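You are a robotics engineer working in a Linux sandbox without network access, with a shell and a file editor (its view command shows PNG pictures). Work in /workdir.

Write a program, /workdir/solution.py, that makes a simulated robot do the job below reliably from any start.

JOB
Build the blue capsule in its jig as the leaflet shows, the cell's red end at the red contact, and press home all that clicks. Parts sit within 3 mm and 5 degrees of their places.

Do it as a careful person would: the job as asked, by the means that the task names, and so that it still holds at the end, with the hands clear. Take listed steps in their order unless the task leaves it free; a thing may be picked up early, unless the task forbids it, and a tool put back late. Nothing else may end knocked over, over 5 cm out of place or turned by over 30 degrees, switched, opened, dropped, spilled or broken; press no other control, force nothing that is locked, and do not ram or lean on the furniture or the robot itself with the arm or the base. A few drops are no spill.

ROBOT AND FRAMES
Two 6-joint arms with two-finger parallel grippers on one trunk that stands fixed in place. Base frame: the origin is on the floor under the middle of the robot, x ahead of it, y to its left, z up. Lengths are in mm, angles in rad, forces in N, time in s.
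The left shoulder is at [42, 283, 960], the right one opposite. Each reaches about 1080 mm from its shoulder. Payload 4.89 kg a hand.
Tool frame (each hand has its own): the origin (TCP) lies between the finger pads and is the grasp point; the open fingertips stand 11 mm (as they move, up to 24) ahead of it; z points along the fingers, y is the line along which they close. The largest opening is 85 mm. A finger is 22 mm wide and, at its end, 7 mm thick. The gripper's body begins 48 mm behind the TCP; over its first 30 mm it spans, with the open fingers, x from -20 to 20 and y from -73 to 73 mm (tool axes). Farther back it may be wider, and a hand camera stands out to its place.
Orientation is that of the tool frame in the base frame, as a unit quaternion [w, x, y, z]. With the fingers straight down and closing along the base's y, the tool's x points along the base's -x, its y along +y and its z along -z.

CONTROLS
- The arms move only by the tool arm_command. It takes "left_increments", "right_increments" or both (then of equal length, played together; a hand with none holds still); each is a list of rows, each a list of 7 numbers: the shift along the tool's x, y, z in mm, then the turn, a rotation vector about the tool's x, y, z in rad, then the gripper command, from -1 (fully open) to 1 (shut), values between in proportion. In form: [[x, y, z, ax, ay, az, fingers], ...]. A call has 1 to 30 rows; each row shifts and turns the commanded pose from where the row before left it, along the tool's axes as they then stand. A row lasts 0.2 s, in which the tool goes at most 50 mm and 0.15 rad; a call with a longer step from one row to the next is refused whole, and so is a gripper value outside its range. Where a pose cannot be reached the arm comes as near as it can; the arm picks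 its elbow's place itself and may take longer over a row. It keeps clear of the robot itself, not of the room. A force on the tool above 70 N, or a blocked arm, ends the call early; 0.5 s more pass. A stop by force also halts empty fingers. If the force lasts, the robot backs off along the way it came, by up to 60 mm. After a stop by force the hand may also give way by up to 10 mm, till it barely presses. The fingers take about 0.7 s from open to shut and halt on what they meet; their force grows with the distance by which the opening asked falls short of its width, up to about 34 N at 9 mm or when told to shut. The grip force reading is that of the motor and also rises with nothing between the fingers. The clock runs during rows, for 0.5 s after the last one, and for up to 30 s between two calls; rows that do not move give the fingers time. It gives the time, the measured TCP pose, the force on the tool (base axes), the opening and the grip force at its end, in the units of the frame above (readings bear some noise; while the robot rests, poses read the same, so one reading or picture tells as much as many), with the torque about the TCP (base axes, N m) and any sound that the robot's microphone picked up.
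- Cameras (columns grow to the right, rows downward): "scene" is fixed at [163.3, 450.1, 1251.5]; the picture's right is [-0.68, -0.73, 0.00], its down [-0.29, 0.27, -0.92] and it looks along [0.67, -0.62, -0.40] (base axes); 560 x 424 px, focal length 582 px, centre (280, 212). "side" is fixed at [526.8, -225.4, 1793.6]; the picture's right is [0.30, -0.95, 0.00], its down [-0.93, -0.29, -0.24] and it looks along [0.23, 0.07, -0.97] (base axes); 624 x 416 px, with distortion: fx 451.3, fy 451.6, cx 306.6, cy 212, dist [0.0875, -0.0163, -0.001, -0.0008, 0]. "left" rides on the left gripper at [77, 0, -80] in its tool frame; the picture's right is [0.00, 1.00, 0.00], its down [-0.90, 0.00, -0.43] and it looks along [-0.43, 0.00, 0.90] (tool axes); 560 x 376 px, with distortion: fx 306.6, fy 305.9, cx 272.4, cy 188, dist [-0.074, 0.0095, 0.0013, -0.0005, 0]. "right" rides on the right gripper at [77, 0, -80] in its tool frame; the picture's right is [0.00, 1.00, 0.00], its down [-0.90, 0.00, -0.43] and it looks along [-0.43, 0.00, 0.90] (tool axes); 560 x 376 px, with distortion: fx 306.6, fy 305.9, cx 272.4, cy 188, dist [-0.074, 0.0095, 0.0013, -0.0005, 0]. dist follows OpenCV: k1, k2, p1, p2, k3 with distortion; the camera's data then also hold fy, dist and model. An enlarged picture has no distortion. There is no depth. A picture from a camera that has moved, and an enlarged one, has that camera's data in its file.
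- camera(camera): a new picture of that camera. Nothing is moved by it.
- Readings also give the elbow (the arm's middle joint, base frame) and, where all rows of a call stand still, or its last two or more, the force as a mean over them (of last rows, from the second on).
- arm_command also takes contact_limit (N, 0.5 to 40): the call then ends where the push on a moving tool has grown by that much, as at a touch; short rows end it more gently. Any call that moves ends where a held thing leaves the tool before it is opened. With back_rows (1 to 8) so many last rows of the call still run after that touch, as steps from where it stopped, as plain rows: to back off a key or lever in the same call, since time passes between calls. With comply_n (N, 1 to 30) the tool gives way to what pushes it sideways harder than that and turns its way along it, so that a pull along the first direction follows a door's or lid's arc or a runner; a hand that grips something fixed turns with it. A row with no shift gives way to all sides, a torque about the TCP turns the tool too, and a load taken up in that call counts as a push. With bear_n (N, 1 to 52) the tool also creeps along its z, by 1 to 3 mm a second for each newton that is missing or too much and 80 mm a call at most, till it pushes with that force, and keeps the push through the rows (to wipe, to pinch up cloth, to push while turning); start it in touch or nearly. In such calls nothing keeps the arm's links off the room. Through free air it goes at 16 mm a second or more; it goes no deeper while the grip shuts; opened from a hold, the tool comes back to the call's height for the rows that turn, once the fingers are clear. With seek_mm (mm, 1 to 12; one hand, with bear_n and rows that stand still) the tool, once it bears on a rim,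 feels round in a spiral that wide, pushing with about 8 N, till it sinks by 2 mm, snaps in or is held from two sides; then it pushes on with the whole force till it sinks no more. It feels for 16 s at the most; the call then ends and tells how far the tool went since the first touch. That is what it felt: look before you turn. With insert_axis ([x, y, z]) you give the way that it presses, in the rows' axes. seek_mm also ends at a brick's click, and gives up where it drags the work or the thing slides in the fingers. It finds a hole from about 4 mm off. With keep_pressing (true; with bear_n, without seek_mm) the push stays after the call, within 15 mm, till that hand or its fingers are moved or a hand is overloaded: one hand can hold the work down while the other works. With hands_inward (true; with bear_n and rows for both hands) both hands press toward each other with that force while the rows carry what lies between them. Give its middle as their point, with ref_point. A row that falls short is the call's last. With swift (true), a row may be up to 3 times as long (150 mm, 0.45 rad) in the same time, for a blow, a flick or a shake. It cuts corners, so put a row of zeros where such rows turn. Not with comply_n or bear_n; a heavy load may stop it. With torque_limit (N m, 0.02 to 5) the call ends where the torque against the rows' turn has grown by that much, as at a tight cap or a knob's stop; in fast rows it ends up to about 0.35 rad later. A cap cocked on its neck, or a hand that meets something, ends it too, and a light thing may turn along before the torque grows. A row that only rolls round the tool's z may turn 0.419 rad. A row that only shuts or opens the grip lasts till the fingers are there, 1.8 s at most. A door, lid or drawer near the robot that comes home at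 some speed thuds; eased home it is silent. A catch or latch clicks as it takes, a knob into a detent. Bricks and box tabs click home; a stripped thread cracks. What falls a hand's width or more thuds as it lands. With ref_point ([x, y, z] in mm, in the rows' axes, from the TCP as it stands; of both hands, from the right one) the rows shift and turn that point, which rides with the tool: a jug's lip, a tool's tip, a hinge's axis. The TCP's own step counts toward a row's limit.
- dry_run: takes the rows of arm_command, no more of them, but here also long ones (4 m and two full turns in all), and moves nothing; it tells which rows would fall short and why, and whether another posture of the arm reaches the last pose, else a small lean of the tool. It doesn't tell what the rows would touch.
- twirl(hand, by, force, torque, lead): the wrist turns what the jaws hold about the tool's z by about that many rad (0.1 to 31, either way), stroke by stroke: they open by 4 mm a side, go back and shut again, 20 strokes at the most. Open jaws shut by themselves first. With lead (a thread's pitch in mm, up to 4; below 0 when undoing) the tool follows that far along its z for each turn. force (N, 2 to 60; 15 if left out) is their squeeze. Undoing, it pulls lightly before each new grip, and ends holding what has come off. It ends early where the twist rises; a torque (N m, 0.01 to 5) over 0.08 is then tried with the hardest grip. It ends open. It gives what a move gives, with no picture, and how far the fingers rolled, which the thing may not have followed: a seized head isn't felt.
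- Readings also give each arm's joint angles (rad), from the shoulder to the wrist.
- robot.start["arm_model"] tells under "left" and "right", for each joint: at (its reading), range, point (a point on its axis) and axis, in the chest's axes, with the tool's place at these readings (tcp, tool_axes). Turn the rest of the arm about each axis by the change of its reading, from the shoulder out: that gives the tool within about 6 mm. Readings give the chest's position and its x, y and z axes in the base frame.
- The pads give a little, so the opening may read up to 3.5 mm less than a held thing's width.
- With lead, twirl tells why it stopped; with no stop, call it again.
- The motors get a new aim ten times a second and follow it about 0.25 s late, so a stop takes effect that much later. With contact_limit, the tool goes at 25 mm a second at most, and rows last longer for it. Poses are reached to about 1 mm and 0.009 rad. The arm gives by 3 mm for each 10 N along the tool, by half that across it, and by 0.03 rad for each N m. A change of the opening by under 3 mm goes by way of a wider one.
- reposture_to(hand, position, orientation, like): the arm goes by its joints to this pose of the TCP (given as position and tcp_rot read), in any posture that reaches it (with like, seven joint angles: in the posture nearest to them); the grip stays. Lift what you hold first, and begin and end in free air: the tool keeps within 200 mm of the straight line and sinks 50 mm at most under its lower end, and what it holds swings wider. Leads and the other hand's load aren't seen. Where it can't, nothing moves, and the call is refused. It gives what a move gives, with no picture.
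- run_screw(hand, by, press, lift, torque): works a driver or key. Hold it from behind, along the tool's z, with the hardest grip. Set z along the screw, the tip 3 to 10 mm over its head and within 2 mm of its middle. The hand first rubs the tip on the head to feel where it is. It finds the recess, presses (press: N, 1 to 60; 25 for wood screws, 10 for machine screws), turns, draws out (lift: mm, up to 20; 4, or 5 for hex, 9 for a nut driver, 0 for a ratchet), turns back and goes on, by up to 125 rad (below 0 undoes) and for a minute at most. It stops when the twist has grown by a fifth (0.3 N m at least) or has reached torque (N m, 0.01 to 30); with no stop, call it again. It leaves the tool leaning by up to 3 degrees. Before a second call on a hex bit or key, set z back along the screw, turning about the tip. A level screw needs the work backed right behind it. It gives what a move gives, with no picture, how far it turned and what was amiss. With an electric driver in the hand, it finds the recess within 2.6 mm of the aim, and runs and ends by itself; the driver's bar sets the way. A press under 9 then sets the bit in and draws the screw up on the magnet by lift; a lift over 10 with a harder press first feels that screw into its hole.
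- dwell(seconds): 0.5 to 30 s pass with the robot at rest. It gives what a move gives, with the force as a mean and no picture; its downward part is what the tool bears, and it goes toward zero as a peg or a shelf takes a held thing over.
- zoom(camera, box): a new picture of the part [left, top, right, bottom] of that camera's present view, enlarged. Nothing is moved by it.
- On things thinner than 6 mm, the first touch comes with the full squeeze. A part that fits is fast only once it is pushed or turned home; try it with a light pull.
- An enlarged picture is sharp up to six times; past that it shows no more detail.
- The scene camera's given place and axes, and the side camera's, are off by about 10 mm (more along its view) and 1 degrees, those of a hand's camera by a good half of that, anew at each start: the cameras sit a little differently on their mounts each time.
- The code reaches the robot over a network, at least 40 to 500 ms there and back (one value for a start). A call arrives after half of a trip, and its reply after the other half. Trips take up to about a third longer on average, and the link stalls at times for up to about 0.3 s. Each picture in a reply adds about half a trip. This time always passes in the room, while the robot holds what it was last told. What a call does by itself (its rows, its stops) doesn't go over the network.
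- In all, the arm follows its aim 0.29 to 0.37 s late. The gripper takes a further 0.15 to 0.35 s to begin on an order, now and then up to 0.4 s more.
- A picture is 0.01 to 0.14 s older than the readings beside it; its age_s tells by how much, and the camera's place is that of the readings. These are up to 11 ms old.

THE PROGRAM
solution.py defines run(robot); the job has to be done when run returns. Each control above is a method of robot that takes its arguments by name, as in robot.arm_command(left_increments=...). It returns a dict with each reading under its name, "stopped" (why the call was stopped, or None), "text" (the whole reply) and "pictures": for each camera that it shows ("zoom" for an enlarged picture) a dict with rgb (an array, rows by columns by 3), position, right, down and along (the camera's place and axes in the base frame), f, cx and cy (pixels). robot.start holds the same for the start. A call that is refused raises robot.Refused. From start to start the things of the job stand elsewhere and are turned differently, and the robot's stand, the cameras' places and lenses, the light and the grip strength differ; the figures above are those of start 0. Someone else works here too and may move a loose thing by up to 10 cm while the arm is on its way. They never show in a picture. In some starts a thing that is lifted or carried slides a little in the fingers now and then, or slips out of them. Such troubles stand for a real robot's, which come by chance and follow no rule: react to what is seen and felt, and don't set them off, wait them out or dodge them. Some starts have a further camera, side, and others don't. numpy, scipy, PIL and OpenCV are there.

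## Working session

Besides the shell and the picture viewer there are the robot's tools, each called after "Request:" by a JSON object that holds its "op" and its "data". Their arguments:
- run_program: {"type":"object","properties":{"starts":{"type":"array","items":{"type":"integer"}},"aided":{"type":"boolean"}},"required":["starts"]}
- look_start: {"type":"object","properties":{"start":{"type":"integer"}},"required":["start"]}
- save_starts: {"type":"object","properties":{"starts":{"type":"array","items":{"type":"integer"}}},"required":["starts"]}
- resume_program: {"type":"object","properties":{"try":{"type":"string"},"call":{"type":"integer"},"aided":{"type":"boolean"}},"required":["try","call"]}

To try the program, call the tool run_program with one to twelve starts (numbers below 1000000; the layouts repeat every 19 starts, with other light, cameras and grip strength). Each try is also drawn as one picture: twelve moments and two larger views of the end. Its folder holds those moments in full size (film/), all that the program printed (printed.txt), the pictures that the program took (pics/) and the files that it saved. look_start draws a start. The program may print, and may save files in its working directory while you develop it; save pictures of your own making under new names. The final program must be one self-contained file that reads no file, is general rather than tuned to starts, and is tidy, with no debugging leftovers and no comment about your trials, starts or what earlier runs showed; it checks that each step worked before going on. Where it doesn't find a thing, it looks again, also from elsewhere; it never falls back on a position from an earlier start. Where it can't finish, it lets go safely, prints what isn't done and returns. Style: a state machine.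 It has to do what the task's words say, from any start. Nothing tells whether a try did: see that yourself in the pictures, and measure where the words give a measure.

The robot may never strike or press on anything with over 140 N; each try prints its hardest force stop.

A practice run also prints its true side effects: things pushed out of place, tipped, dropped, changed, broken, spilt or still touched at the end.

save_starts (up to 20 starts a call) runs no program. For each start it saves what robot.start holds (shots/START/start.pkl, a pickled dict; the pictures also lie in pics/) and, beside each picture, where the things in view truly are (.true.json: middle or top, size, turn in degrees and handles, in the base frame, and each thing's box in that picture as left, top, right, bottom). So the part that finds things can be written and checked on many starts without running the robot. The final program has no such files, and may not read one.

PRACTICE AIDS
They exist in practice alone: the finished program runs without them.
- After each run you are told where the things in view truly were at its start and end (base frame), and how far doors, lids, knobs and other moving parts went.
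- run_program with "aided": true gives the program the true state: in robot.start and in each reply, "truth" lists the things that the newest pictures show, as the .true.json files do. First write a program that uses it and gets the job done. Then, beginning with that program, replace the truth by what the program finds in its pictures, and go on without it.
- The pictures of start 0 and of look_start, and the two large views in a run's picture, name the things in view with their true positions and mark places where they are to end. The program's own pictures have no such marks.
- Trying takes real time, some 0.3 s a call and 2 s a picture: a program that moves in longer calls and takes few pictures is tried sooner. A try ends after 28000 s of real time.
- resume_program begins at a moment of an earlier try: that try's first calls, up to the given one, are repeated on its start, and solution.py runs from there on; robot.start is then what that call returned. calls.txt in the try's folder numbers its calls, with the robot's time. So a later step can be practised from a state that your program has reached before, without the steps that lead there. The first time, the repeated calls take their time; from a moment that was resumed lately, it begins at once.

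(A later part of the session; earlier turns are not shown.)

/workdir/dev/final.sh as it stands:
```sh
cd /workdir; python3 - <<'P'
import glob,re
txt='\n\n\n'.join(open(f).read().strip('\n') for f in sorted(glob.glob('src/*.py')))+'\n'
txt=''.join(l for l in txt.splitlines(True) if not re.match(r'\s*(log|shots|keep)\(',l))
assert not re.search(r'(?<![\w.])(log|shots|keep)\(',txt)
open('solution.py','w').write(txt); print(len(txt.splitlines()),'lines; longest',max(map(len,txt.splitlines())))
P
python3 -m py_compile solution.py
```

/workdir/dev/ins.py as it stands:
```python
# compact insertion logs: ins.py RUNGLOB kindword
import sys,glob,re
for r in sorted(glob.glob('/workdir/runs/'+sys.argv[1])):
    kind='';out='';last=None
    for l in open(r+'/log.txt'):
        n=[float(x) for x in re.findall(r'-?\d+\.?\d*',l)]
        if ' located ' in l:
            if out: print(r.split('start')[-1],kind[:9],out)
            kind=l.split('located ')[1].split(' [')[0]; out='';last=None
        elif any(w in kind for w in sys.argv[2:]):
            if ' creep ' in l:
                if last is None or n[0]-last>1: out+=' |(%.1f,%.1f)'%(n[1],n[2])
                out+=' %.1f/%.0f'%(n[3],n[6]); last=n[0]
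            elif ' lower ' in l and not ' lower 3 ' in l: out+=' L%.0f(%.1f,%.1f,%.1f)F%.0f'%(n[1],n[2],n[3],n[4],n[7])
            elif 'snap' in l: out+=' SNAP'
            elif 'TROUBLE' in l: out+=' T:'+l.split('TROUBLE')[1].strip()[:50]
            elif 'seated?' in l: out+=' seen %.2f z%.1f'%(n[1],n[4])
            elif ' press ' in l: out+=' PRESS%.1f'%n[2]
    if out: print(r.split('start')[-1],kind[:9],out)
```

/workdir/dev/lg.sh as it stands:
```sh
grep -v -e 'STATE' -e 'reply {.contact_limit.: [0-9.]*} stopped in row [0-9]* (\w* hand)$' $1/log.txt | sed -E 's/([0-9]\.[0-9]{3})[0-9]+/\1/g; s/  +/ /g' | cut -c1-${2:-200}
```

Request:
{"op": "run_program", "data": {"starts": [154,155,160,163,169,153,156,157,159,161,164,166]}}

```text
start 154: the program ran to its end; ended at 950 s after 503 calls; force stops 0; side effects: none; picture: runs/032_start154/film.png
truly, at the start (base frame, mm): rubber buffer middle [678.0, -43.0, 758.0], turned -123.0 degrees; rubber buffer middle [864.0, 58.0, 758.0], turned 37.0 degrees; brass sensor middle [647.0, 117.0, 757.0], turned 33.0 degrees; drying cartridge middle [905.0, -107.0, 747.0], turned 75.0 degrees; logger board middle [932.0, -199.0, 747.0], turned 89.0 degrees; green cell middle [932.0, 181.0, 749.0], turned -110.0 degrees; radio module middle [652.0, 58.0, 748.0], turned -102.0 degrees; beeper module middle [717.0, -83.0, 748.0], turned 103.0 degrees; upper shell middle [875.0, -397.0, 753.0], turned -96.0 degrees; push pin middle [702.0, -142.0, 751.0], turned 87.0 degrees; push pin middle [947.0, -273.0, 751.0], turned -107.0 degrees; rubber bung middle [700.0, -263.0, 747.0], turned -56.0 degrees; kitting block middle [738.0, -390.0, 749.0], turned -90.0 degrees; kitting block middle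 [784.0, 144.0, 749.0], turned -81.0 degrees
truly, at the end (base frame, mm): rubber buffer middle [808.0, -219.0, 769.0], turned -60.0 degrees; rubber buffer middle [807.0, -71.0, 769.0], turned -43.0 degrees; brass sensor middle [808.0, -174.0, 768.0], turned 85.0 degrees; drying cartridge middle [808.0, -197.0, 769.0], turned -169.0 degrees; logger board middle [807.0, -122.0, 782.0], turned -90.0 degrees; green cell middle [808.0, -121.0, 763.0], turned -90.0 degrees; radio module middle [807.0, -124.0, 786.0], turned -90.0 degrees; beeper module middle [809.0, -148.0, 785.0], turned 90.0 degrees; upper shell middle [808.0, -145.0, 787.0], turned -90.0 degrees; push pin middle [808.0, -71.0, 798.0], turned 87.0 degrees; push pin middle [808.0, -219.0, 798.0], turned -105.0 degrees; rubber bung middle [808.0, -145.0, 802.0], turned -41.0 degrees; kitting block middle [738.0, -390.0, 749.0], turned -90.0 degrees
built 12

start 155: the program ran to its end; ended at 1044 s after 584 calls; force stops 0; side effects: none; picture: runs/032_start155/film.png
truly, at the start (base frame, mm): rubber buffer middle [935.0, -116.0, 758.0], turned -113.0 degrees; rubber buffer middle [916.0, 205.0, 751.0], turned 80.0 degrees; brass sensor middle [824.0, 9.0, 757.0], turned 143.0 degrees; drying cartridge middle [681.0, 28.0, 758.0], turned -21.0 degrees; logger board middle [763.0, -202.0, 747.0], turned -2.0 degrees; green cell middle [798.0, 270.0, 749.0], turned -48.0 degrees; radio module middle [780.0, -50.0, 748.0], turned -41.0 degrees; beeper module middle [703.0, -246.0, 748.0], turned -117.0 degrees; upper shell middle [970.0, -384.0, 753.0], turned -92.0 degrees; push pin middle [775.0, -131.0, 751.0], turned 107.0 degrees; push pin middle [1000.0, -210.0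, 751.0], turned 24.0 degrees; rubber bung middle [661.0, -364.0, 747.0], turned 119.0 degrees; kitting block middle [788.0, -390.0, 749.0], turned -90.0 degrees; kitting block middle [781.0, 161.0, 749.0], turned -102.0 degrees; lower shell middle [858.0, -145.0, 771.0], turned -90.0 degrees
truly, at the end (base frame, mm): rubber buffer middle [858.0, -219.0, 769.0], turned -28.0 degrees; rubber buffer middle [857.0, -71.0, 769.0], turned -56.0 degrees; brass sensor middle [858.0, -174.0, 768.0], turned -148.0 degrees; drying cartridge middle [858.0, -197.0, 769.0], turned 45.0 degrees; logger board middle [857.0, -122.0, 782.0], turned -90.0 degrees; green cell middle [858.0, -121.0, 763.0], turned -90.0 degrees; radio module middle [780.0, -50.0, 748.0], turned -41.0 degrees; beeper module middle [730.0, -203.0, 747.0], turned 90.0 degrees; upper shell middle [970.0, -384.0, 753.0], turned -92.0 degrees; push pin middle [775.0, -131.0, 751.0], turned 107.0 degrees; push pin middle [1000.0, -210.0, 751.0], turned 24.0 degrees; rubber bung middle [661.0, -364.0, 747.0], turned 119.0 degrees; kitting block middle [788.0, -390.0, 749.0], turned -90.0 degrees
pick: the beeper module is no longer where it was
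Not done: beeper module, radio module, upper shell, push pin, push pin, rubber bung
built 6

start 160: the program ran to its end; ended at 1138 s after 638 calls; force stops 0; side effects: none; picture: runs/032_start160/film.png
truly, at the start (base frame, mm): rubber buffer middle [720.0, 165.0, 758.0], turned -119.0 degrees; rubber buffer middle [748.0, 305.0, 758.0], turned -178.0 degrees; brass sensor middle [754.0, -57.0, 757.0], turned -3.0 degrees; drying cartridge middle [786.0, 280.0, 758.0], turned -28.0 degrees; logger board middle [713.0, -145.0, 747.0], turned 36.0 degrees; green cell middle [698.0, 16.0, 749.0], turned -60.0 degrees; radio module middle [921.0, 285.0, 748.0], turned -73.0 degrees; beeper module middle [745.0, -7.0, 748.0], turned -88.0 degrees; upper shell middle [954.0, -391.0, 753.0], turned 77.0 degrees; push pin middle [1059.0, 171.0, 751.0], turned 46.0 degrees; push pin middle [994.0, -236.0, 751.0], turned -137.0 degrees; rubber bung middle [711.0, -461.0, 747.0], turned 171.0 degrees; lower shell middle [858.0, -95.0, 771.0], turned -90.0 degrees; kitting block middle [788.0, -340.0, 749.0], turned -90.0 degrees
truly, at the end (base frame, mm): rubber buffer middle [857.0, -169.0, 769.0], turned -67.0 degrees; rubber buffer middle [857.0, -21.0, 769.0], turned 90.0 degrees; brass sensor middle [857.0, -123.0, 768.0], turned -39.0 degrees; drying cartridge middle [857.0, -147.0, 769.0], turned 15.0 degrees; logger board middle [857.0, -72.0, 782.0], turned -90.0 degrees; green cell middle [858.0, -71.0, 763.0], turned -90.0 degrees; radio module middle [857.0, -74.0, 786.0], turned -90.0 degrees; beeper module middle [859.0, -97.0, 785.0], turned -90.0 degrees; upper shell middle [858.0, -95.0, 787.0], turned 90.0 degrees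; push pin middle [858.0, -21.0, 798.0], turned 36.0 degrees; push pin middle [858.0, -169.0, 798.0], turned -135.0 degrees; rubber bung middle [858.0, -95.0, 802.0], turned -158.0 degrees
built 12

start 163: the program ran to its end; ended at 1340 s after 660 calls; force stops 0; side effects: none; picture: runs/032_start163/film.png
truly, at the start (base frame, mm): rubber buffer middle [934.0, 252.0, 776.0], turned -102.0 degrees; rubber buffer middle [663.0, 332.0, 758.0], turned 77.0 degrees; brass sensor middle [876.0, 339.0, 757.0], turned 166.0 degrees; drying cartridge middle [714.0, 19.0, 747.0], turned 88.0 degrees; logger board middle [717.0, -148.0, 751.0], turned -52.0 degrees; green cell middle [687.0, 66.0, 749.0], turned 135.0 degrees; radio module middle [847.0, 101.0, 747.0], turned 144.0 degrees; beeper module middle [641.0, -253.0, 748.0], turned -19.0 degrees; upper shell middle [916.0, -310.0, 753.0], turned -115.0 degrees; push pin middle [904.0, 17.0, 751.0], turned -107.0 degrees; push pin middle [612.0, -3.0, 751.0], turned -143.0 degrees; rubber bung middle [941.0, -150.0, 747.0], turned -103.0 degrees; kitting block middle [846.0, 203.0, 749.0], turned -86.0 degrees; kitting block middle [738.0, -290.0, 749.0], turned -90.0 degrees
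truly, at the end (base frame, mm): rubber buffer middle [808.0, -120.0, 769.0], turned 172.0 degrees; rubber buffer middle [807.0, 28.0, 769.0], turned -13.0 degrees; brass sensor middle [808.0, -74.0, 768.0], turned 78.0 degrees; drying cartridge middle [808.0, -98.0, 769.0], turned -23.0 degrees; logger board middle [808.0, -23.0, 782.0], turned -90.0 degrees; green cell middle [808.0, -22.0, 763.0], turned -90.0 degrees; radio module middle [808.0, -25.0, 786.0], turned -90.0 degrees; beeper module middle [810.0, -49.0, 785.0], turned -90.0 degrees; upper shell middle [808.0, -46.0, 787.0], turned -90.0 degrees; push pin middle [808.0, 28.0, 798.0], turned -106.0 degrees; push pin middle [808.0, -120.0, 798.0], turned -150.0 degrees; rubber bung middle [808.0, -46.0, 802.0], turned -108.0 degrees; kitting block middle [738.0, -290.0, 749.0], turned -90.0 degrees
set_down: the right arm was stopped: stopped in row 25 (right hand): the held thing left the tool; the commanded pose is now the measured one
set_down: the right arm was stopped: stopped in row 12 (right hand): the held thing left the tool; the commanded pose is now the measured one
built 12

start 169: the program ran to its end; ended at 1193 s after 580 calls; force stops 0; side effects: none; picture: runs/032_start169/film.png
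truly, at the start (base frame, mm): rubber buffer middle [630.0, 45.0, 758.0], turned -170.0 degrees; rubber buffer middle [660.0, -27.0, 758.0], turned -97.0 degrees; brass sensor middle [721.0, -192.0, 751.0], turned 95.0 degrees; drying cartridge middle [688.0, 187.0, 758.0], turned 43.0 degrees; logger board middle [747.0, -377.0, 765.0], turned 166.0 degrees; green cell middle [700.0, -95.0, 749.0], turned 17.0 degrees; radio module middle [871.0, -49.0, 748.0], turned -77.0 degrees; beeper module middle [818.0, -549.0, 748.0], turned -14.0 degrees; upper shell middle [1042.0, -428.0, 753.0], turned 129.0 degrees; push pin middle [678.0, -207.0, 751.0], turned -20.0 degrees; push pin middle [894.0, -311.0, 751.0], turned -60.0 degrees; rubber bung middle [606.0, -477.0, 747.0], turned -122.0 degrees; kitting block middle [788.0, 70.0, 749.0], turned -90.0 degrees; kitting block middle [726.0, -433.0, 749.0], turned -73.0 degrees; lower shell middle [808.0, -195.0, 771.0], turned -90.0 degrees
truly, at the end (base frame, mm): rubber buffer middle [809.0, -121.0, 769.0], turned -113.0 degrees; rubber buffer middle [808.0, -269.0, 769.0], turned -30.0 degrees; brass sensor middle [808.0, -223.0, 768.0], turned -18.0 degrees; drying cartridge middle [808.0, -247.0, 769.0], turned -87.0 degrees; logger board middle [808.0, -172.0, 782.0], turned -90.0 degrees; green cell middle [808.0, -171.0, 763.0], turned -90.0 degrees; radio module middle [808.0, -174.0, 786.0], turned -90.0 degrees; beeper module middle [810.0, -198.0, 785.0], turned -90.0 degrees; upper shell middle [808.0, -195.0, 787.0], turned 90.0 degrees; push pin middle [808.0, -121.0, 798.0], turned 119.0 degrees; push pin middle [808.0, -269.0, 798.0], turned -61.0 degrees; rubber bung middle [808.0, -195.0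, 802.0], turned -97.0 degrees; kitting block middle [726.0, -433.0, 749.0], turned -73.0 degrees
built 12

start 153: the program ran to its end; ended at 866 s after 463 calls; force stops 0; side effects: none; picture: runs/032_start153/film.png
truly, at the start (base frame, mm): rubber buffer middle [820.0, 296.0, 758.0], turned -39.0 degrees; rubber buffer middle [694.0, 57.0, 758.0], turned -89.0 degrees; brass sensor middle [775.0, 289.0, 757.0], turned -112.0 degrees; drying cartridge middle [800.0, 38.0, 758.0], turned -95.0 degrees; logger board middle [624.0, -292.0, 765.0], turned -172.0 degrees; green cell middle [892.0, 56.0, 749.0], turned -111.0 degrees; radio module middle [922.0, -28.0, 748.0], turned -120.0 degrees; beeper module middle [928.0, -176.0, 748.0], turned -76.0 degrees; upper shell middle [914.0, -421.0, 753.0], turned -167.0 degrees; push pin middle [706.0, -63.0, 751.0], turned 147.0 degrees; push pin middle [716.0, -460.0, 751.0], turned -176.0 degrees; rubber bung middle [925.0, -233.0, 747.0], turned 73.0 degrees; kitting block middle [691.0, -332.0, 749.0], turned -82.0 degrees; kitting block middle [787.0, 172.0, 749.0], turned -89.0 degrees; lower shell middle [808.0, -95.0, 771.0], turned -90.0 degrees
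truly, at the end (base frame, mm): rubber buffer middle [808.0, -21.0, 769.0], turned -130.0 degrees; rubber buffer middle [807.0, -169.0, 769.0], turned -29.0 degrees; brass sensor middle [808.0, -123.0, 768.0], turned 165.0 degrees; drying cartridge middle [808.0, -147.0, 769.0], turned 101.0 degrees; logger board middle [808.0, -72.0, 782.0], turned -90.0 degrees; green cell middle [808.0, -71.0, 763.0], turned -90.0 degrees; radio module middle [808.0, -74.0, 786.0], turned -90.0 degrees; beeper module middle [810.0, -98.0, 785.0], turned -90.0 degrees; upper shell middle [808.0, -95.0, 787.0], turned -90.0 degrees; push pin middle [808.0, -21.0, 798.0], turned 146.0 degrees; push pin middle [808.0, -169.0, 798.0], turned -148.0 degrees; rubber bung middle [808.0, -95.0, 802.0], turned 77.0 degrees; kitting block middle [691.0, -332.0, 749.0], turned -82.0 degrees
built 12

start 156: the program ran to its end; ended at 816 s after 487 calls; force stops 0; side effects: none; picture: runs/032_start156/film.png
truly, at the start (base frame, mm): rubber buffer middle [915.0, -7.0, 758.0], turned -173.0 degrees; rubber buffer middle [915.0, -53.0, 758.0], turned 140.0 degrees; brass sensor middle [794.0, -6.0, 757.0], turned -57.0 degrees; drying cartridge middle [677.0, 122.0, 758.0], turned 174.0 degrees; logger board middle [627.0, -341.0, 747.0], turned 68.0 degrees; green cell middle [633.0, 6.0, 749.0], turned 49.0 degrees; radio module middle [883.0, -138.0, 748.0], turned -17.0 degrees; beeper module middle [819.0, -523.0, 748.0], turned -38.0 degrees; upper shell middle [881.0, -388.0, 753.0], turned -103.0 degrees; push pin middle [878.0, 203.0, 756.0], turned 164.0 degrees; push pin middle [714.0, -486.0, 751.0], turned 160.0 degrees; rubber bung middle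 [621.0, -436.0, 747.0], turned -150.0 degrees; kitting block middle [738.0, -390.0, 749.0], turned -90.0 degrees; lower shell middle [808.0, -145.0, 771.0], turned -90.0 degrees
truly, at the end (base frame, mm): rubber buffer middle [808.0, -71.0, 769.0], turned 135.0 degrees; rubber buffer middle [808.0, -219.0, 769.0], turned -140.0 degrees; brass sensor middle [808.0, -173.0, 768.0], turned -104.0 degrees; drying cartridge middle [808.0, -197.0, 769.0], turned -134.0 degrees; logger board middle [808.0, -122.0, 782.0], turned -90.0 degrees; green cell middle [808.0, -121.0, 763.0], turned -90.0 degrees; radio module middle [808.0, -124.0, 786.0], turned -91.0 degrees; beeper module middle [810.0, -148.0, 785.0], turned -90.0 degrees; upper shell middle [808.0, -145.0, 787.0], turned -90.0 degrees; push pin middle [808.0, -71.0, 798.0], turned 105.0 degrees; push pin middle [808.0, -219.0, 798.0], turned -171.0 degrees; rubber bung middle [808.0, -145.0, 802.0], turned -122.0 degrees; kitting block middle [738.0, -390.0, 749.0], turned -90.0 degrees
built 12

start 157: the program ran to its end; ended at 1148 s after 615 calls; force stops 0; side effects: none; picture: runs/032_start157/film.png
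truly, at the start (base frame, mm): rubber buffer middle [833.0, 73.0, 776.0], turned 146.0 degrees; rubber buffer middle [838.0, -77.0, 758.0], turned 59.0 degrees; brass sensor middle [872.0, 232.0, 751.0], turned -18.0 degrees; drying cartridge middle [866.0, 37.0, 776.0], turned -115.0 degrees; logger board middle [894.0, -562.0, 747.0], turned 175.0 degrees; green cell middle [766.0, -79.0, 749.0], turned 175.0 degrees; radio module middle [754.0, -135.0, 748.0], turned 77.0 degrees; beeper module middle [793.0, -497.0, 760.0], turned -22.0 degrees; upper shell middle [1065.0, -416.0, 753.0], turned -116.0 degrees; push pin middle [781.0, -218.0, 751.0], turned -99.0 degrees; push pin middle [970.0, -377.0, 751.0], turned -19.0 degrees; rubber bung middle [773.0, -275.0, 747.0], turned 111.0 degrees; kitting block middle [910.0, 76.0, 749.0], turned -109.0 degrees; kitting block middle [828.0, -422.0, 749.0], turned -94.0 degrees
truly, at the end (base frame, mm): rubber buffer middle [908.0, -120.0, 769.0], turned 154.0 degrees; rubber buffer middle [908.0, -269.0, 769.0], turned 130.0 degrees; brass sensor middle [908.0, -223.0, 768.0], turned -86.0 degrees; drying cartridge middle [908.0, -247.0, 769.0], turned 35.0 degrees; logger board middle [908.0, -172.0, 782.0], turned -90.0 degrees; green cell middle [908.0, -171.0, 763.0], turned -90.0 degrees; radio module middle [908.0, -174.0, 786.0], turned -90.0 degrees; beeper module middle [910.0, -197.0, 785.0], turned -90.0 degrees; upper shell middle [908.0, -195.0, 787.0], turned -90.0 degrees; push pin middle [908.0, -121.0, 798.0], turned -91.0 degrees; push pin middle [908.0, -269.0, 798.0], turned -84.0 degrees; rubber bung middle [908.0, -195.0, 802.0], turned 111.0 degrees
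carry: the right arm was stopped: stopped in row 10 (right hand): the held thing left the tool; the commanded pose is now the measured one
built 12

start 159: the program ran to its end; ended at 910 s after 472 calls; force stops 0; side effects: none; picture: runs/032_start159/film.png
truly, at the start (base frame, mm): rubber buffer middle [648.0, 68.0, 758.0], turned -99.0 degrees; rubber buffer middle [939.0, -129.0, 758.0], turned -117.0 degrees; brass sensor middle [812.0, 294.0, 757.0], turned -75.0 degrees; drying cartridge middle [889.0, 62.0, 758.0], turned -7.0 degrees; logger board middle [733.0, -321.0, 765.0], turned -100.0 degrees; green cell middle [601.0, 18.0, 749.0], turned 97.0 degrees; radio module middle [680.0, -4.0, 748.0], turned -169.0 degrees; beeper module middle [648.0, -105.0, 748.0], turned 0.0 degrees; upper shell middle [935.0, -441.0, 753.0], turned -132.0 degrees; push pin middle [912.0, 167.0, 751.0], turned -106.0 degrees; push pin middle [926.0, -248.0, 751.0], turned -140.0 degrees; rubber bung middle [809.0, -400.0, 747.0], turned 85.0 degrees; kitting block middle [788.0, 170.0, 749.0], turned -90.0 degrees; lower shell middle [808.0, -95.0, 771.0], turned -90.0 degrees; kitting block middle [726.0, -380.0, 749.0], turned -89.0 degrees
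truly, at the end (base frame, mm): rubber buffer middle [808.0, -21.0, 769.0], turned -42.0 degrees; rubber buffer middle [808.0, -169.0, 769.0], turned -31.0 degrees; brass sensor middle [808.0, -123.0, 768.0], turned -161.0 degrees; drying cartridge middle [808.0, -147.0, 769.0], turned 41.0 degrees; logger board middle [808.0, -72.0, 782.0], turned -90.0 degrees; green cell middle [808.0, -71.0, 763.0], turned -90.0 degrees; radio module middle [808.0, -74.0, 786.0], turned -91.0 degrees; beeper module middle [810.0, -98.0, 785.0], turned -90.0 degrees; upper shell middle [808.0, -95.0, 787.0], turned -90.0 degrees; push pin middle [808.0, -21.0, 798.0], turned -120.0 degrees; push pin middle [808.0, -169.0, 798.0], turned -134.0 degrees; rubber bung middle [808.0, -95.0, 802.0], turned 106.0 degrees; kitting block middle [726.0, -380.0, 749.0], turned -89.0 degrees
built 12

start 161: the program ran to its end; ended at 860 s after 516 calls; force stops 0; side effects: none; picture: runs/032_start161/film.png
truly, at the start (base frame, mm): rubber buffer middle [630.0, 35.0, 758.0], turned 12.0 degrees; rubber buffer middle [739.0, 295.0, 758.0], turned 8.0 degrees; brass sensor middle [704.0, -183.0, 757.0], turned -68.0 degrees; drying cartridge middle [890.0, 274.0, 758.0], turned -16.0 degrees; logger board middle [858.0, -480.0, 747.0], turned -56.0 degrees; green cell middle [684.0, 107.0, 749.0], turned 112.0 degrees; radio module middle [613.0, -22.0, 748.0], turned -52.0 degrees; beeper module middle [732.0, -119.0, 748.0], turned 101.0 degrees; upper shell middle [892.0, -278.0, 753.0], turned -93.0 degrees; push pin middle [871.0, -116.0, 751.0], turned 59.0 degrees; push pin middle [640.0, -117.0, 751.0], turned -98.0 degrees; rubber bung middle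 [707.0, -475.0, 747.0], turned 165.0 degrees; kitting block middle [835.0, 132.0, 749.0], turned -96.0 degrees; lower shell middle [808.0, -95.0, 771.0], turned -90.0 degrees; kitting block middle [738.0, -340.0, 749.0], turned -90.0 degrees
truly, at the end (base frame, mm): rubber buffer middle [808.0, -169.0, 769.0], turned 75.0 degrees; rubber buffer middle [808.0, -21.0, 769.0], turned -76.0 degrees; brass sensor middle [808.0, -123.0, 768.0], turned 16.0 degrees; drying cartridge middle [808.0, -147.0, 769.0], turned 25.0 degrees; logger board middle [808.0, -72.0, 782.0], turned -90.0 degrees; green cell middle [808.0, -71.0, 763.0], turned -90.0 degrees; radio module middle [808.0, -74.0, 786.0], turned -90.0 degrees; beeper module middle [810.0, -97.0, 785.0], turned 90.0 degrees; upper shell middle [808.0, -95.0, 787.0], turned -90.0 degrees; push pin middle [808.0, -21.0, 798.0], turned 61.0 degrees; push pin middle [808.0, -169.0, 798.0], turned -99.0 degrees; rubber bung middle [808.0, -95.0, 802.0], turned -155.0 degrees; kitting block middle [738.0, -340.0, 749.0], turned -90.0 degrees
built 12

start 164: the program ran to its end; ended at 1156 s after 557 calls; force stops 0; side effects: none; picture: runs/032_start164/film.png
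truly, at the start (base frame, mm): rubber buffer middle [926.0, 105.0, 776.0], turned 170.0 degrees; rubber buffer middle [973.0, 115.0, 758.0], turned -9.0 degrees; brass sensor middle [745.0, -242.0, 757.0], turned -76.0 degrees; drying cartridge middle [707.0, 126.0, 758.0], turned 75.0 degrees; logger board middle [851.0, -542.0, 747.0], turned -79.0 degrees; green cell middle [712.0, -104.0, 749.0], turned -24.0 degrees; radio module middle [759.0, 222.0, 748.0], turned 167.0 degrees; beeper module middle [969.0, -321.0, 748.0], turned -167.0 degrees; upper shell middle [989.0, -426.0, 753.0], turned 0.0 degrees; push pin middle [765.0, 7.0, 751.0], turned -53.0 degrees; push pin middle [720.0, -180.0, 751.0], turned -78.0 degrees; rubber bung middle [769.0, -294.0, 747.0], turned 25.0 degrees; kitting block middle [838.0, 120.0, 749.0], turned -90.0 degrees; kitting block middle [788.0, -390.0, 749.0], turned -90.0 degrees
truly, at the end (base frame, mm): rubber buffer middle [858.0, -220.0, 769.0], turned -129.0 degrees; rubber buffer middle [857.0, -72.0, 769.0], turned -63.0 degrees; brass sensor middle [858.0, -174.0, 768.0], turned 12.0 degrees; drying cartridge middle [857.0, -198.0, 769.0], turned 135.0 degrees; logger board middle [857.0, -123.0, 782.0], turned -90.0 degrees; green cell middle [858.0, -122.0, 763.0], turned -90.0 degrees; radio module middle [857.0, -125.0, 786.0], turned -90.0 degrees; beeper module middle [859.0, -148.0, 785.0], turned 90.0 degrees; upper shell middle [858.0, -146.0, 787.0], turned 90.0 degrees; push pin middle [858.0, -72.0, 798.0], turned -62.0 degrees; push pin middle [858.0, -220.0, 798.0], turned -85.0 degrees; rubber bung middle [858.0, -146.0, 802.0], turned 39.0 degrees; kitting block middle [788.0, -390.0,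 749.0], turned -90.0 degrees
insert: the logger board does not enter its guides
built 12

start 166: the program ran to its end; ended at 838 s after 484 calls; force stops 0; side effects: none; picture: runs/032_start166/film.png
truly, at the start (base frame, mm): rubber buffer middle [901.0, -34.0, 752.0], turned 86.0 degrees; rubber buffer middle [749.0, 201.0, 776.0], turned 29.0 degrees; brass sensor middle [666.0, 194.0, 757.0], turned -120.0 degrees; drying cartridge middle [635.0, 128.0, 758.0], turned -129.0 degrees; logger board middle [652.0, -109.0, 747.0], turned -177.0 degrees; green cell middle [941.0, 259.0, 749.0], turned -84.0 degrees; radio module middle [704.0, -19.0, 748.0], turned -153.0 degrees; beeper module middle [840.0, -276.0, 748.0], turned 135.0 degrees; upper shell middle [957.0, -404.0, 753.0], turned 61.0 degrees; push pin middle [747.0, -34.0, 751.0], turned -115.0 degrees; push pin middle [667.0, -175.0, 751.0], turned -166.0 degrees; rubber bung middle [683.0, -483.0, 747.0], turned 5.0 degrees; kitting block middle [738.0, -340.0, 749.0], turned -90.0 degrees; lower shell middle [808.0, -95.0, 771.0], turned -90.0 degrees
truly, at the end (base frame, mm): rubber buffer middle [808.0, -168.0, 769.0], turned 117.0 degrees; rubber buffer middle [807.0, -21.0, 769.0], turned -48.0 degrees; brass sensor middle [808.0, -123.0, 768.0], turned 179.0 degrees; drying cartridge middle [808.0, -146.0, 769.0], turned -78.0 degrees; logger board middle [807.0, -72.0, 782.0], turned -90.0 degrees; green cell middle [808.0, -71.0, 763.0], turned -90.0 degrees; radio module middle [807.0, -74.0, 786.0], turned -90.0 degrees; beeper module middle [809.0, -97.0, 785.0], turned 90.0 degrees; upper shell middle [808.0, -95.0, 787.0], turned 90.0 degrees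; push pin middle [808.0, -21.0, 798.0], turned -116.0 degrees; push pin middle [808.0, -169.0, 798.0], turned -166.0 degrees; rubber bung middle [808.0, -95.0, 802.0], turned 45.0 degrees; kitting block middle [738.0, -340.0, 749.0], turned -90.0 degrees
built 12
```

```bash
cd /workdir; bash dev/lg.sh runs/032_start155 300 | grep -v "creep\|lower" | awk '/located beeper/{p=1} p' | sed -E 's/kitting block [^;]*; //g; s/upper shell [^;]*; //' | head -40; echo; python3 dev/ins.py '032_*' board | cut -c1-400
```

```text
[324] located beeper module [ 702.4 -246.9 739.6] yaw 3.1 tilt 0.2 0.90 moved [ 0.47 0.21 -0.94]
[324] plan 3.84 best 3.84 right w 13.94 tilt 0.16 tip [-0. 0. 8.9] 
[326] hover support 0.01
[326] TROUBLE the beeper module is no longer where it was
[335] located beeper module [ 685. -232. 749.6] yaw 4.4 tilt 93.0 0.00 moved [-16.49 7.19 1.81]
[344] stock radio module [778. -51. 748.] 0.43; push pin [ 999. -211. 752.] 0.78; push pin [ 774. -132. 751.] 0.74; rubber bung [ 660. -365. 748.] 0.78; beeper module [ 708. -173. 747.] 0
[350] located beeper module [ 708.2 -173.2 755.3] yaw -11.8 tilt 179.9 0.71 moved [0.13 0.2 0.2 ]
[350] plan 6.38 best 3.84 right w 13.94 tilt 56.28 tip [-0. -7.41 4.83] FERRY [722.8 7. 756.9] yaw 112.5 tilt 90.0
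[352] hover support 0.92
[357] took 13.90 13.94
[368] located beeper module [718.6 7.8 747.4] yaw 110.7 tilt 89.6 0.82 moved [-4.27 0.68 -6.54]
[368] plan 2.85 best 3.84 left w 13.94 tilt 1.67 tip [-1.32 -4.93 10.7 ] FERRY [737.2 7. 751.9] yaw -112.5 tilt 90.0
[371] hover support 0.95
[376] took 13.90 13.94
[386] located beeper module [739.7 9.2 747. ] yaw -111.3 tilt 89.8 0.82 moved [ 1.59 3.1 -1.1 ]
[386] plan 3.20 best 3.84 left w 13.94 tilt 10.18 tip [-2.9 0. 10.7] FERRY [737.2 7. 746.9] yaw 30.6 tilt 90.0
[388] hover support 0.94
[393] took 14.10 13.94
[403] located beeper module [735.6 3.7 747. ] yaw 66.6 tilt 89.5 0.81 moved [-1.78 -3.16 0.16]
[403] plan 4.84 best 3.84 left w 13.94 tilt 4.91 tip [-2.51 1.45 10.7 ] FERRY [725.5 -95.5 751.9] yaw 10.6 tilt 90.0
[405] hover support 0.92
[410] took 13.60 13.94
[421] located beeper module [754.7 -64.8 760.9] yaw 136.4 tilt 127.2 0.00 moved [30.28 30.55 6.35]
[471] stock radio module [779. -51. 748.] 0.53; push pin [ 774. -132. 752.] 0.80; push pin [1000. -211. 751.] 0.76; rubber bung [ 660. -365. 748.] 0.80; beeper module [751. -62. 747.] 0.7
[477] located beeper module [756.9 -67.7 746.8] yaw 42.9 tilt 89.9 0.84 moved [ 0.42 0.06 -0.14]
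[477] plan 4.57 best 3.84 left w 13.94 tilt 2.38 tip [-0. 4. 19.7] FERRY [727.2 -93. 746.9] yaw 67.5 tilt 90.0
[481] hover support 0.97
[486] took 14.00 13.94
[497] located beeper module [726.3 -94.8 746.7] yaw -112.9 tilt 89.6 0.86 moved [-0.73 -1.92 0.09]
[497] plan 3.06 best 3.84 left w 13.94 tilt 3.52 tip [ 1.04 -3.86 10.7 ] FERRY [727.2 -93. 751.9] yaw -112.5 tilt 90.0
[500] hover support 0.97
[505] took 13.40 13.94
[516] located beeper module [726.2 -96.9 746.8] yaw -113.3 tilt 89.9 0.84 moved [-1.65 -4.35 -2.29]
[516] plan 4.85 best 3.84 right w 13.94 tilt 4.60 tip [ 2.51 -1.45 10.7 ] FERRY [ 737.8 -200. 751.9] yaw -146.3 tilt 90.0
[518] hover support 0.96
[523] took 13.70 13.94
[533] located beeper module [ 728.9 -160.1 764.2] yaw 7.4 tilt 103.1 0.00 moved [ 1.67 31.85 12.88]
[543] stock radio module [779. -51. 748.] 0.53; push pin [ 774. -132. 752.] 0.80; push pin [1000. -211. 751.] 0.76; rubber bung [ 660. -365. 748.] 0.80; beeper module [ 729. -156. 747.] 0
[549] located beeper module [ 737.2 -156.5 747.1] yaw -87.7 tilt 90.9 0.80 moved [ 0.26 -0.12 -0.34]
[549] plan 3.09 best 3.84 right w 13.94 tilt 5.82 tip [ 3.86 -1.04 10.7 ] FERRY [ 737.8 -200. 751.9] yaw -151.6 tilt 90.0

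153 logger bo  |(806.7,-73.2) 2.3/-0 1.2/-0 -0.6/0 L4(-0.1,0.0,0.4)F-0 seen 0.66 z0.0
154 logger bo  |(807.4,-121.3) 2.2/-0 0.4/-0 -0.4/0 L4(0.3,-0.3,0.8)F1 seen 0.70 z0.4
155 logger bo  |(857.5,-123.8) 2.4/-1 1.2/-0 0.3/-0 -1.8/-1 L4(0.2,-0.7,0.5)F1 seen 0.72 z-0.2
156 logger bo  |(808.2,-121.5) 1.3/-0 0.2/0 -0.6/1 L4(-0.3,-0.1,0.3)F-0 seen 0.67 z0.6
157 logger bo  |(908.3,-171.3) 1.8/0 1.0/0 -0.8/-1 L4(0.3,-0.2,0.1)F0 seen 0.67 z0.2
159 logger bo  |(808.6,-72.0) 2.2/0 1.3/-0 -0.8/0 L4(0.3,-0.5,0.0)F0 seen 0.60 z0.2
160 logger bo  |(858.7,-73.7) 1.6/-1 0.8/-0 -0.3/-0 L4(0.5,-0.2,0.2)F1 seen 0.69 z-0.2
161 logger bo  |(807.4,-71.5) 2.1/-0 0.8/-0 -0.0/1 L4(0.3,0.6,0.5)F1 seen 0.59 z0.8
163 logger bo  |(806.3,-22.2) 1.2/-0 0.5/-0 -0.8/-0 L4(-0.4,-0.4,0.3)F1 seen 0.74 z-0.1
164 logger bo  |(857.8,-124.1) 3.7/4 |(858.3,-123.7) 4.0/2 4.0/5 |(857.8,-123.4) 3.7/2 3.7/2 3.2/4 |(857.0,-123.1) 3.6/3 3.4/2 3.4/4 |(857.8,-124.5) 3.1/3 3.1/3 3.0/4 |(858.3,-123.4) 3.0/3 3.0/3 2.9/2 2.8/4 |(857.2,-123.1) 2.9/3 2.7/2 2.7/4 |(856.6,-124.1) 2.9/2 2.7/4 |(858.3,-124.2) 3.1/0 3.0/3 2.9/4 T:the logger board does not enter its guides |(857.8,-122.1) 2.3/-0 0.1/-0 -1.1/-0 L4(0.1,-0.2,0.
166 logger bo  |(806.7,-73.0) 2.8/-0 2.0/-0 -0.0/1 L4(0.1,-0.3,-0.5)F0 seen 0.71 z-0.1
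169 logger bo  |(808.0,-172.9) 2.7/0 1.6/0 -0.4/-1 L4(-0.6,0.1,-0.2)F1 seen 0.72 z-0.2
```

```bash
cd /workdir && for s in 163 157; do echo == $s; bash dev/lg.sh runs/032_start$s 200 | grep -v "creep\|lower\|legs\|stock" | grep -B5 -A3 "TROUBLE"; done;  bash dev/lg.sh runs/032_start164 200 | grep -v "creep\|legs\|stock" | awk '/located logger/{p=1} /located beeper/{p=0} p'
```

```text
== 163
[403] located radio module [683.6 -56.5 747.4] yaw -148.5 tilt 89.4 0.82 moved [-0.77 0.14 0.26]
[403] plan 4.80 best 2.79 right w 19.60 tilt 44.36 tip [-0. 2.23 9.18] FERRY [680. -50. 739.7] yaw 112.5 tilt 0.0
[406] hover support 0.85
[411] took 19.90 19.60
[412] reply {} stopped in row 25 (right hand): the held thing left the tool; the commanded pose is now the measured one
[412] TROUBLE the right arm was stopped: stopped in row 25 (right hand): the held thing left the tool; the commanded pose is now the measured one
[420] located radio module [652.7 -97.3 740.7] yaw 77.9 tilt 41.9 0.69 moved [-32.98 -45.79 -0.87]
[420] plan 2.28 best 2.79 right w 19.60 tilt 19.44 tip [0. 1.63 7.27] FERRY [680. -50. 739.7] yaw 112.5 tilt 0.0
[422] hover support 1.00
--
[550] located rubber bung [ 940. -150.1 739.4] yaw -27.9 tilt 0.2 0.95 moved [ 0.76 0.75 -0.6 ]
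[550] plan 2.81 best 4.31 right w 18.94 tilt 11.18 tip [0.84 0.84 4.12] FERRY [680. 0. 739.7] yaw -22.5 tilt 0.0
[552] hover support 0.97
[557] took 19.00 18.94
[558] reply {} stopped in row 12 (right hand): the held thing left the tool; the commanded pose is now the measured one
[558] TROUBLE the right arm was stopped: stopped in row 12 (right hand): the held thing left the tool; the commanded pose is now the measured one
[565] located rubber bung [ 795. -145.5 749.7] yaw 7.4 tilt 41.4 0.00 moved [ -7.02 -71.89 -52.61]
[581] located rubber bung [ 751.3 -220.1 739.4] yaw -42.6 tilt 19.0 0.00 moved [-25.77 -4.29 -0.34]
[636] located rubber bung [ 891.8 -123.5 739.7] yaw 44.4 tilt 0.6 0.95 moved [0.05 0.71 0.15]
== 157
[407] located upper shell [1026.8 -408.7 739.4] yaw -129.7 tilt 0.9 0.99 moved [27.75 33.03 -0.13]
[407] plan 3.09 best 2.03 right w 57.50 tilt 22.39 tip [-0.51 0. 6.77] 
[409] hover support 0.95
[414] took 58.10 57.50
[415] reply {} stopped in row 10 (right hand): the held thing left the tool; the commanded pose is now the measured one
[415] TROUBLE the right arm was stopped: stopped in row 10 (right hand): the held thing left the tool; the commanded pose is now the measured one
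[422] located upper shell [ 989. -366.1 739.3] yaw 41.3 tilt 0.8 0.99 moved [ 23.77 -65.53 4.52]
[422] plan 2.54 best 2.03 right w 57.50 tilt 11.25 tip [-5.88 -0. 6.83] 
[424] hover support 0.98
[261] located logger board [ 850.9 -543.1 739.9] yaw -79.1 tilt 0.1 0.75 moved [-0.25 0.33 -1.93]
[261] plan 2.67 best 2.63 right w 17.40 tilt 11.18 tip [-23.08 0. 7.5 ] 
[264] hover support 0.88
[269] took 18.10 17.40
[273] searched 0.00 (([0.7 , 0.09, 3.5 ]), (0.127))
[273] in hand 0.51 (([0.24, 0.43, 1.17]), (0.046))
[334] TROUBLE the logger board does not enter its guides
[341] searched 0.80 (([-0.59, -0.19, 3.72]), (0.101))
[341] in hand 0.80 (([-0.59, -0.19, 3.72]), (0.101))
[344] in hand 0.79 (([ 0.12, -0.05, -0.1 ]), (0.002))
[352] lower 4 [ 0.08 -0.16 0.43] F [-0.4 -0.4 0.6]
[356] seated? 0.73 (([0.05, 0.46, 0.61]), (0.021)) True
```

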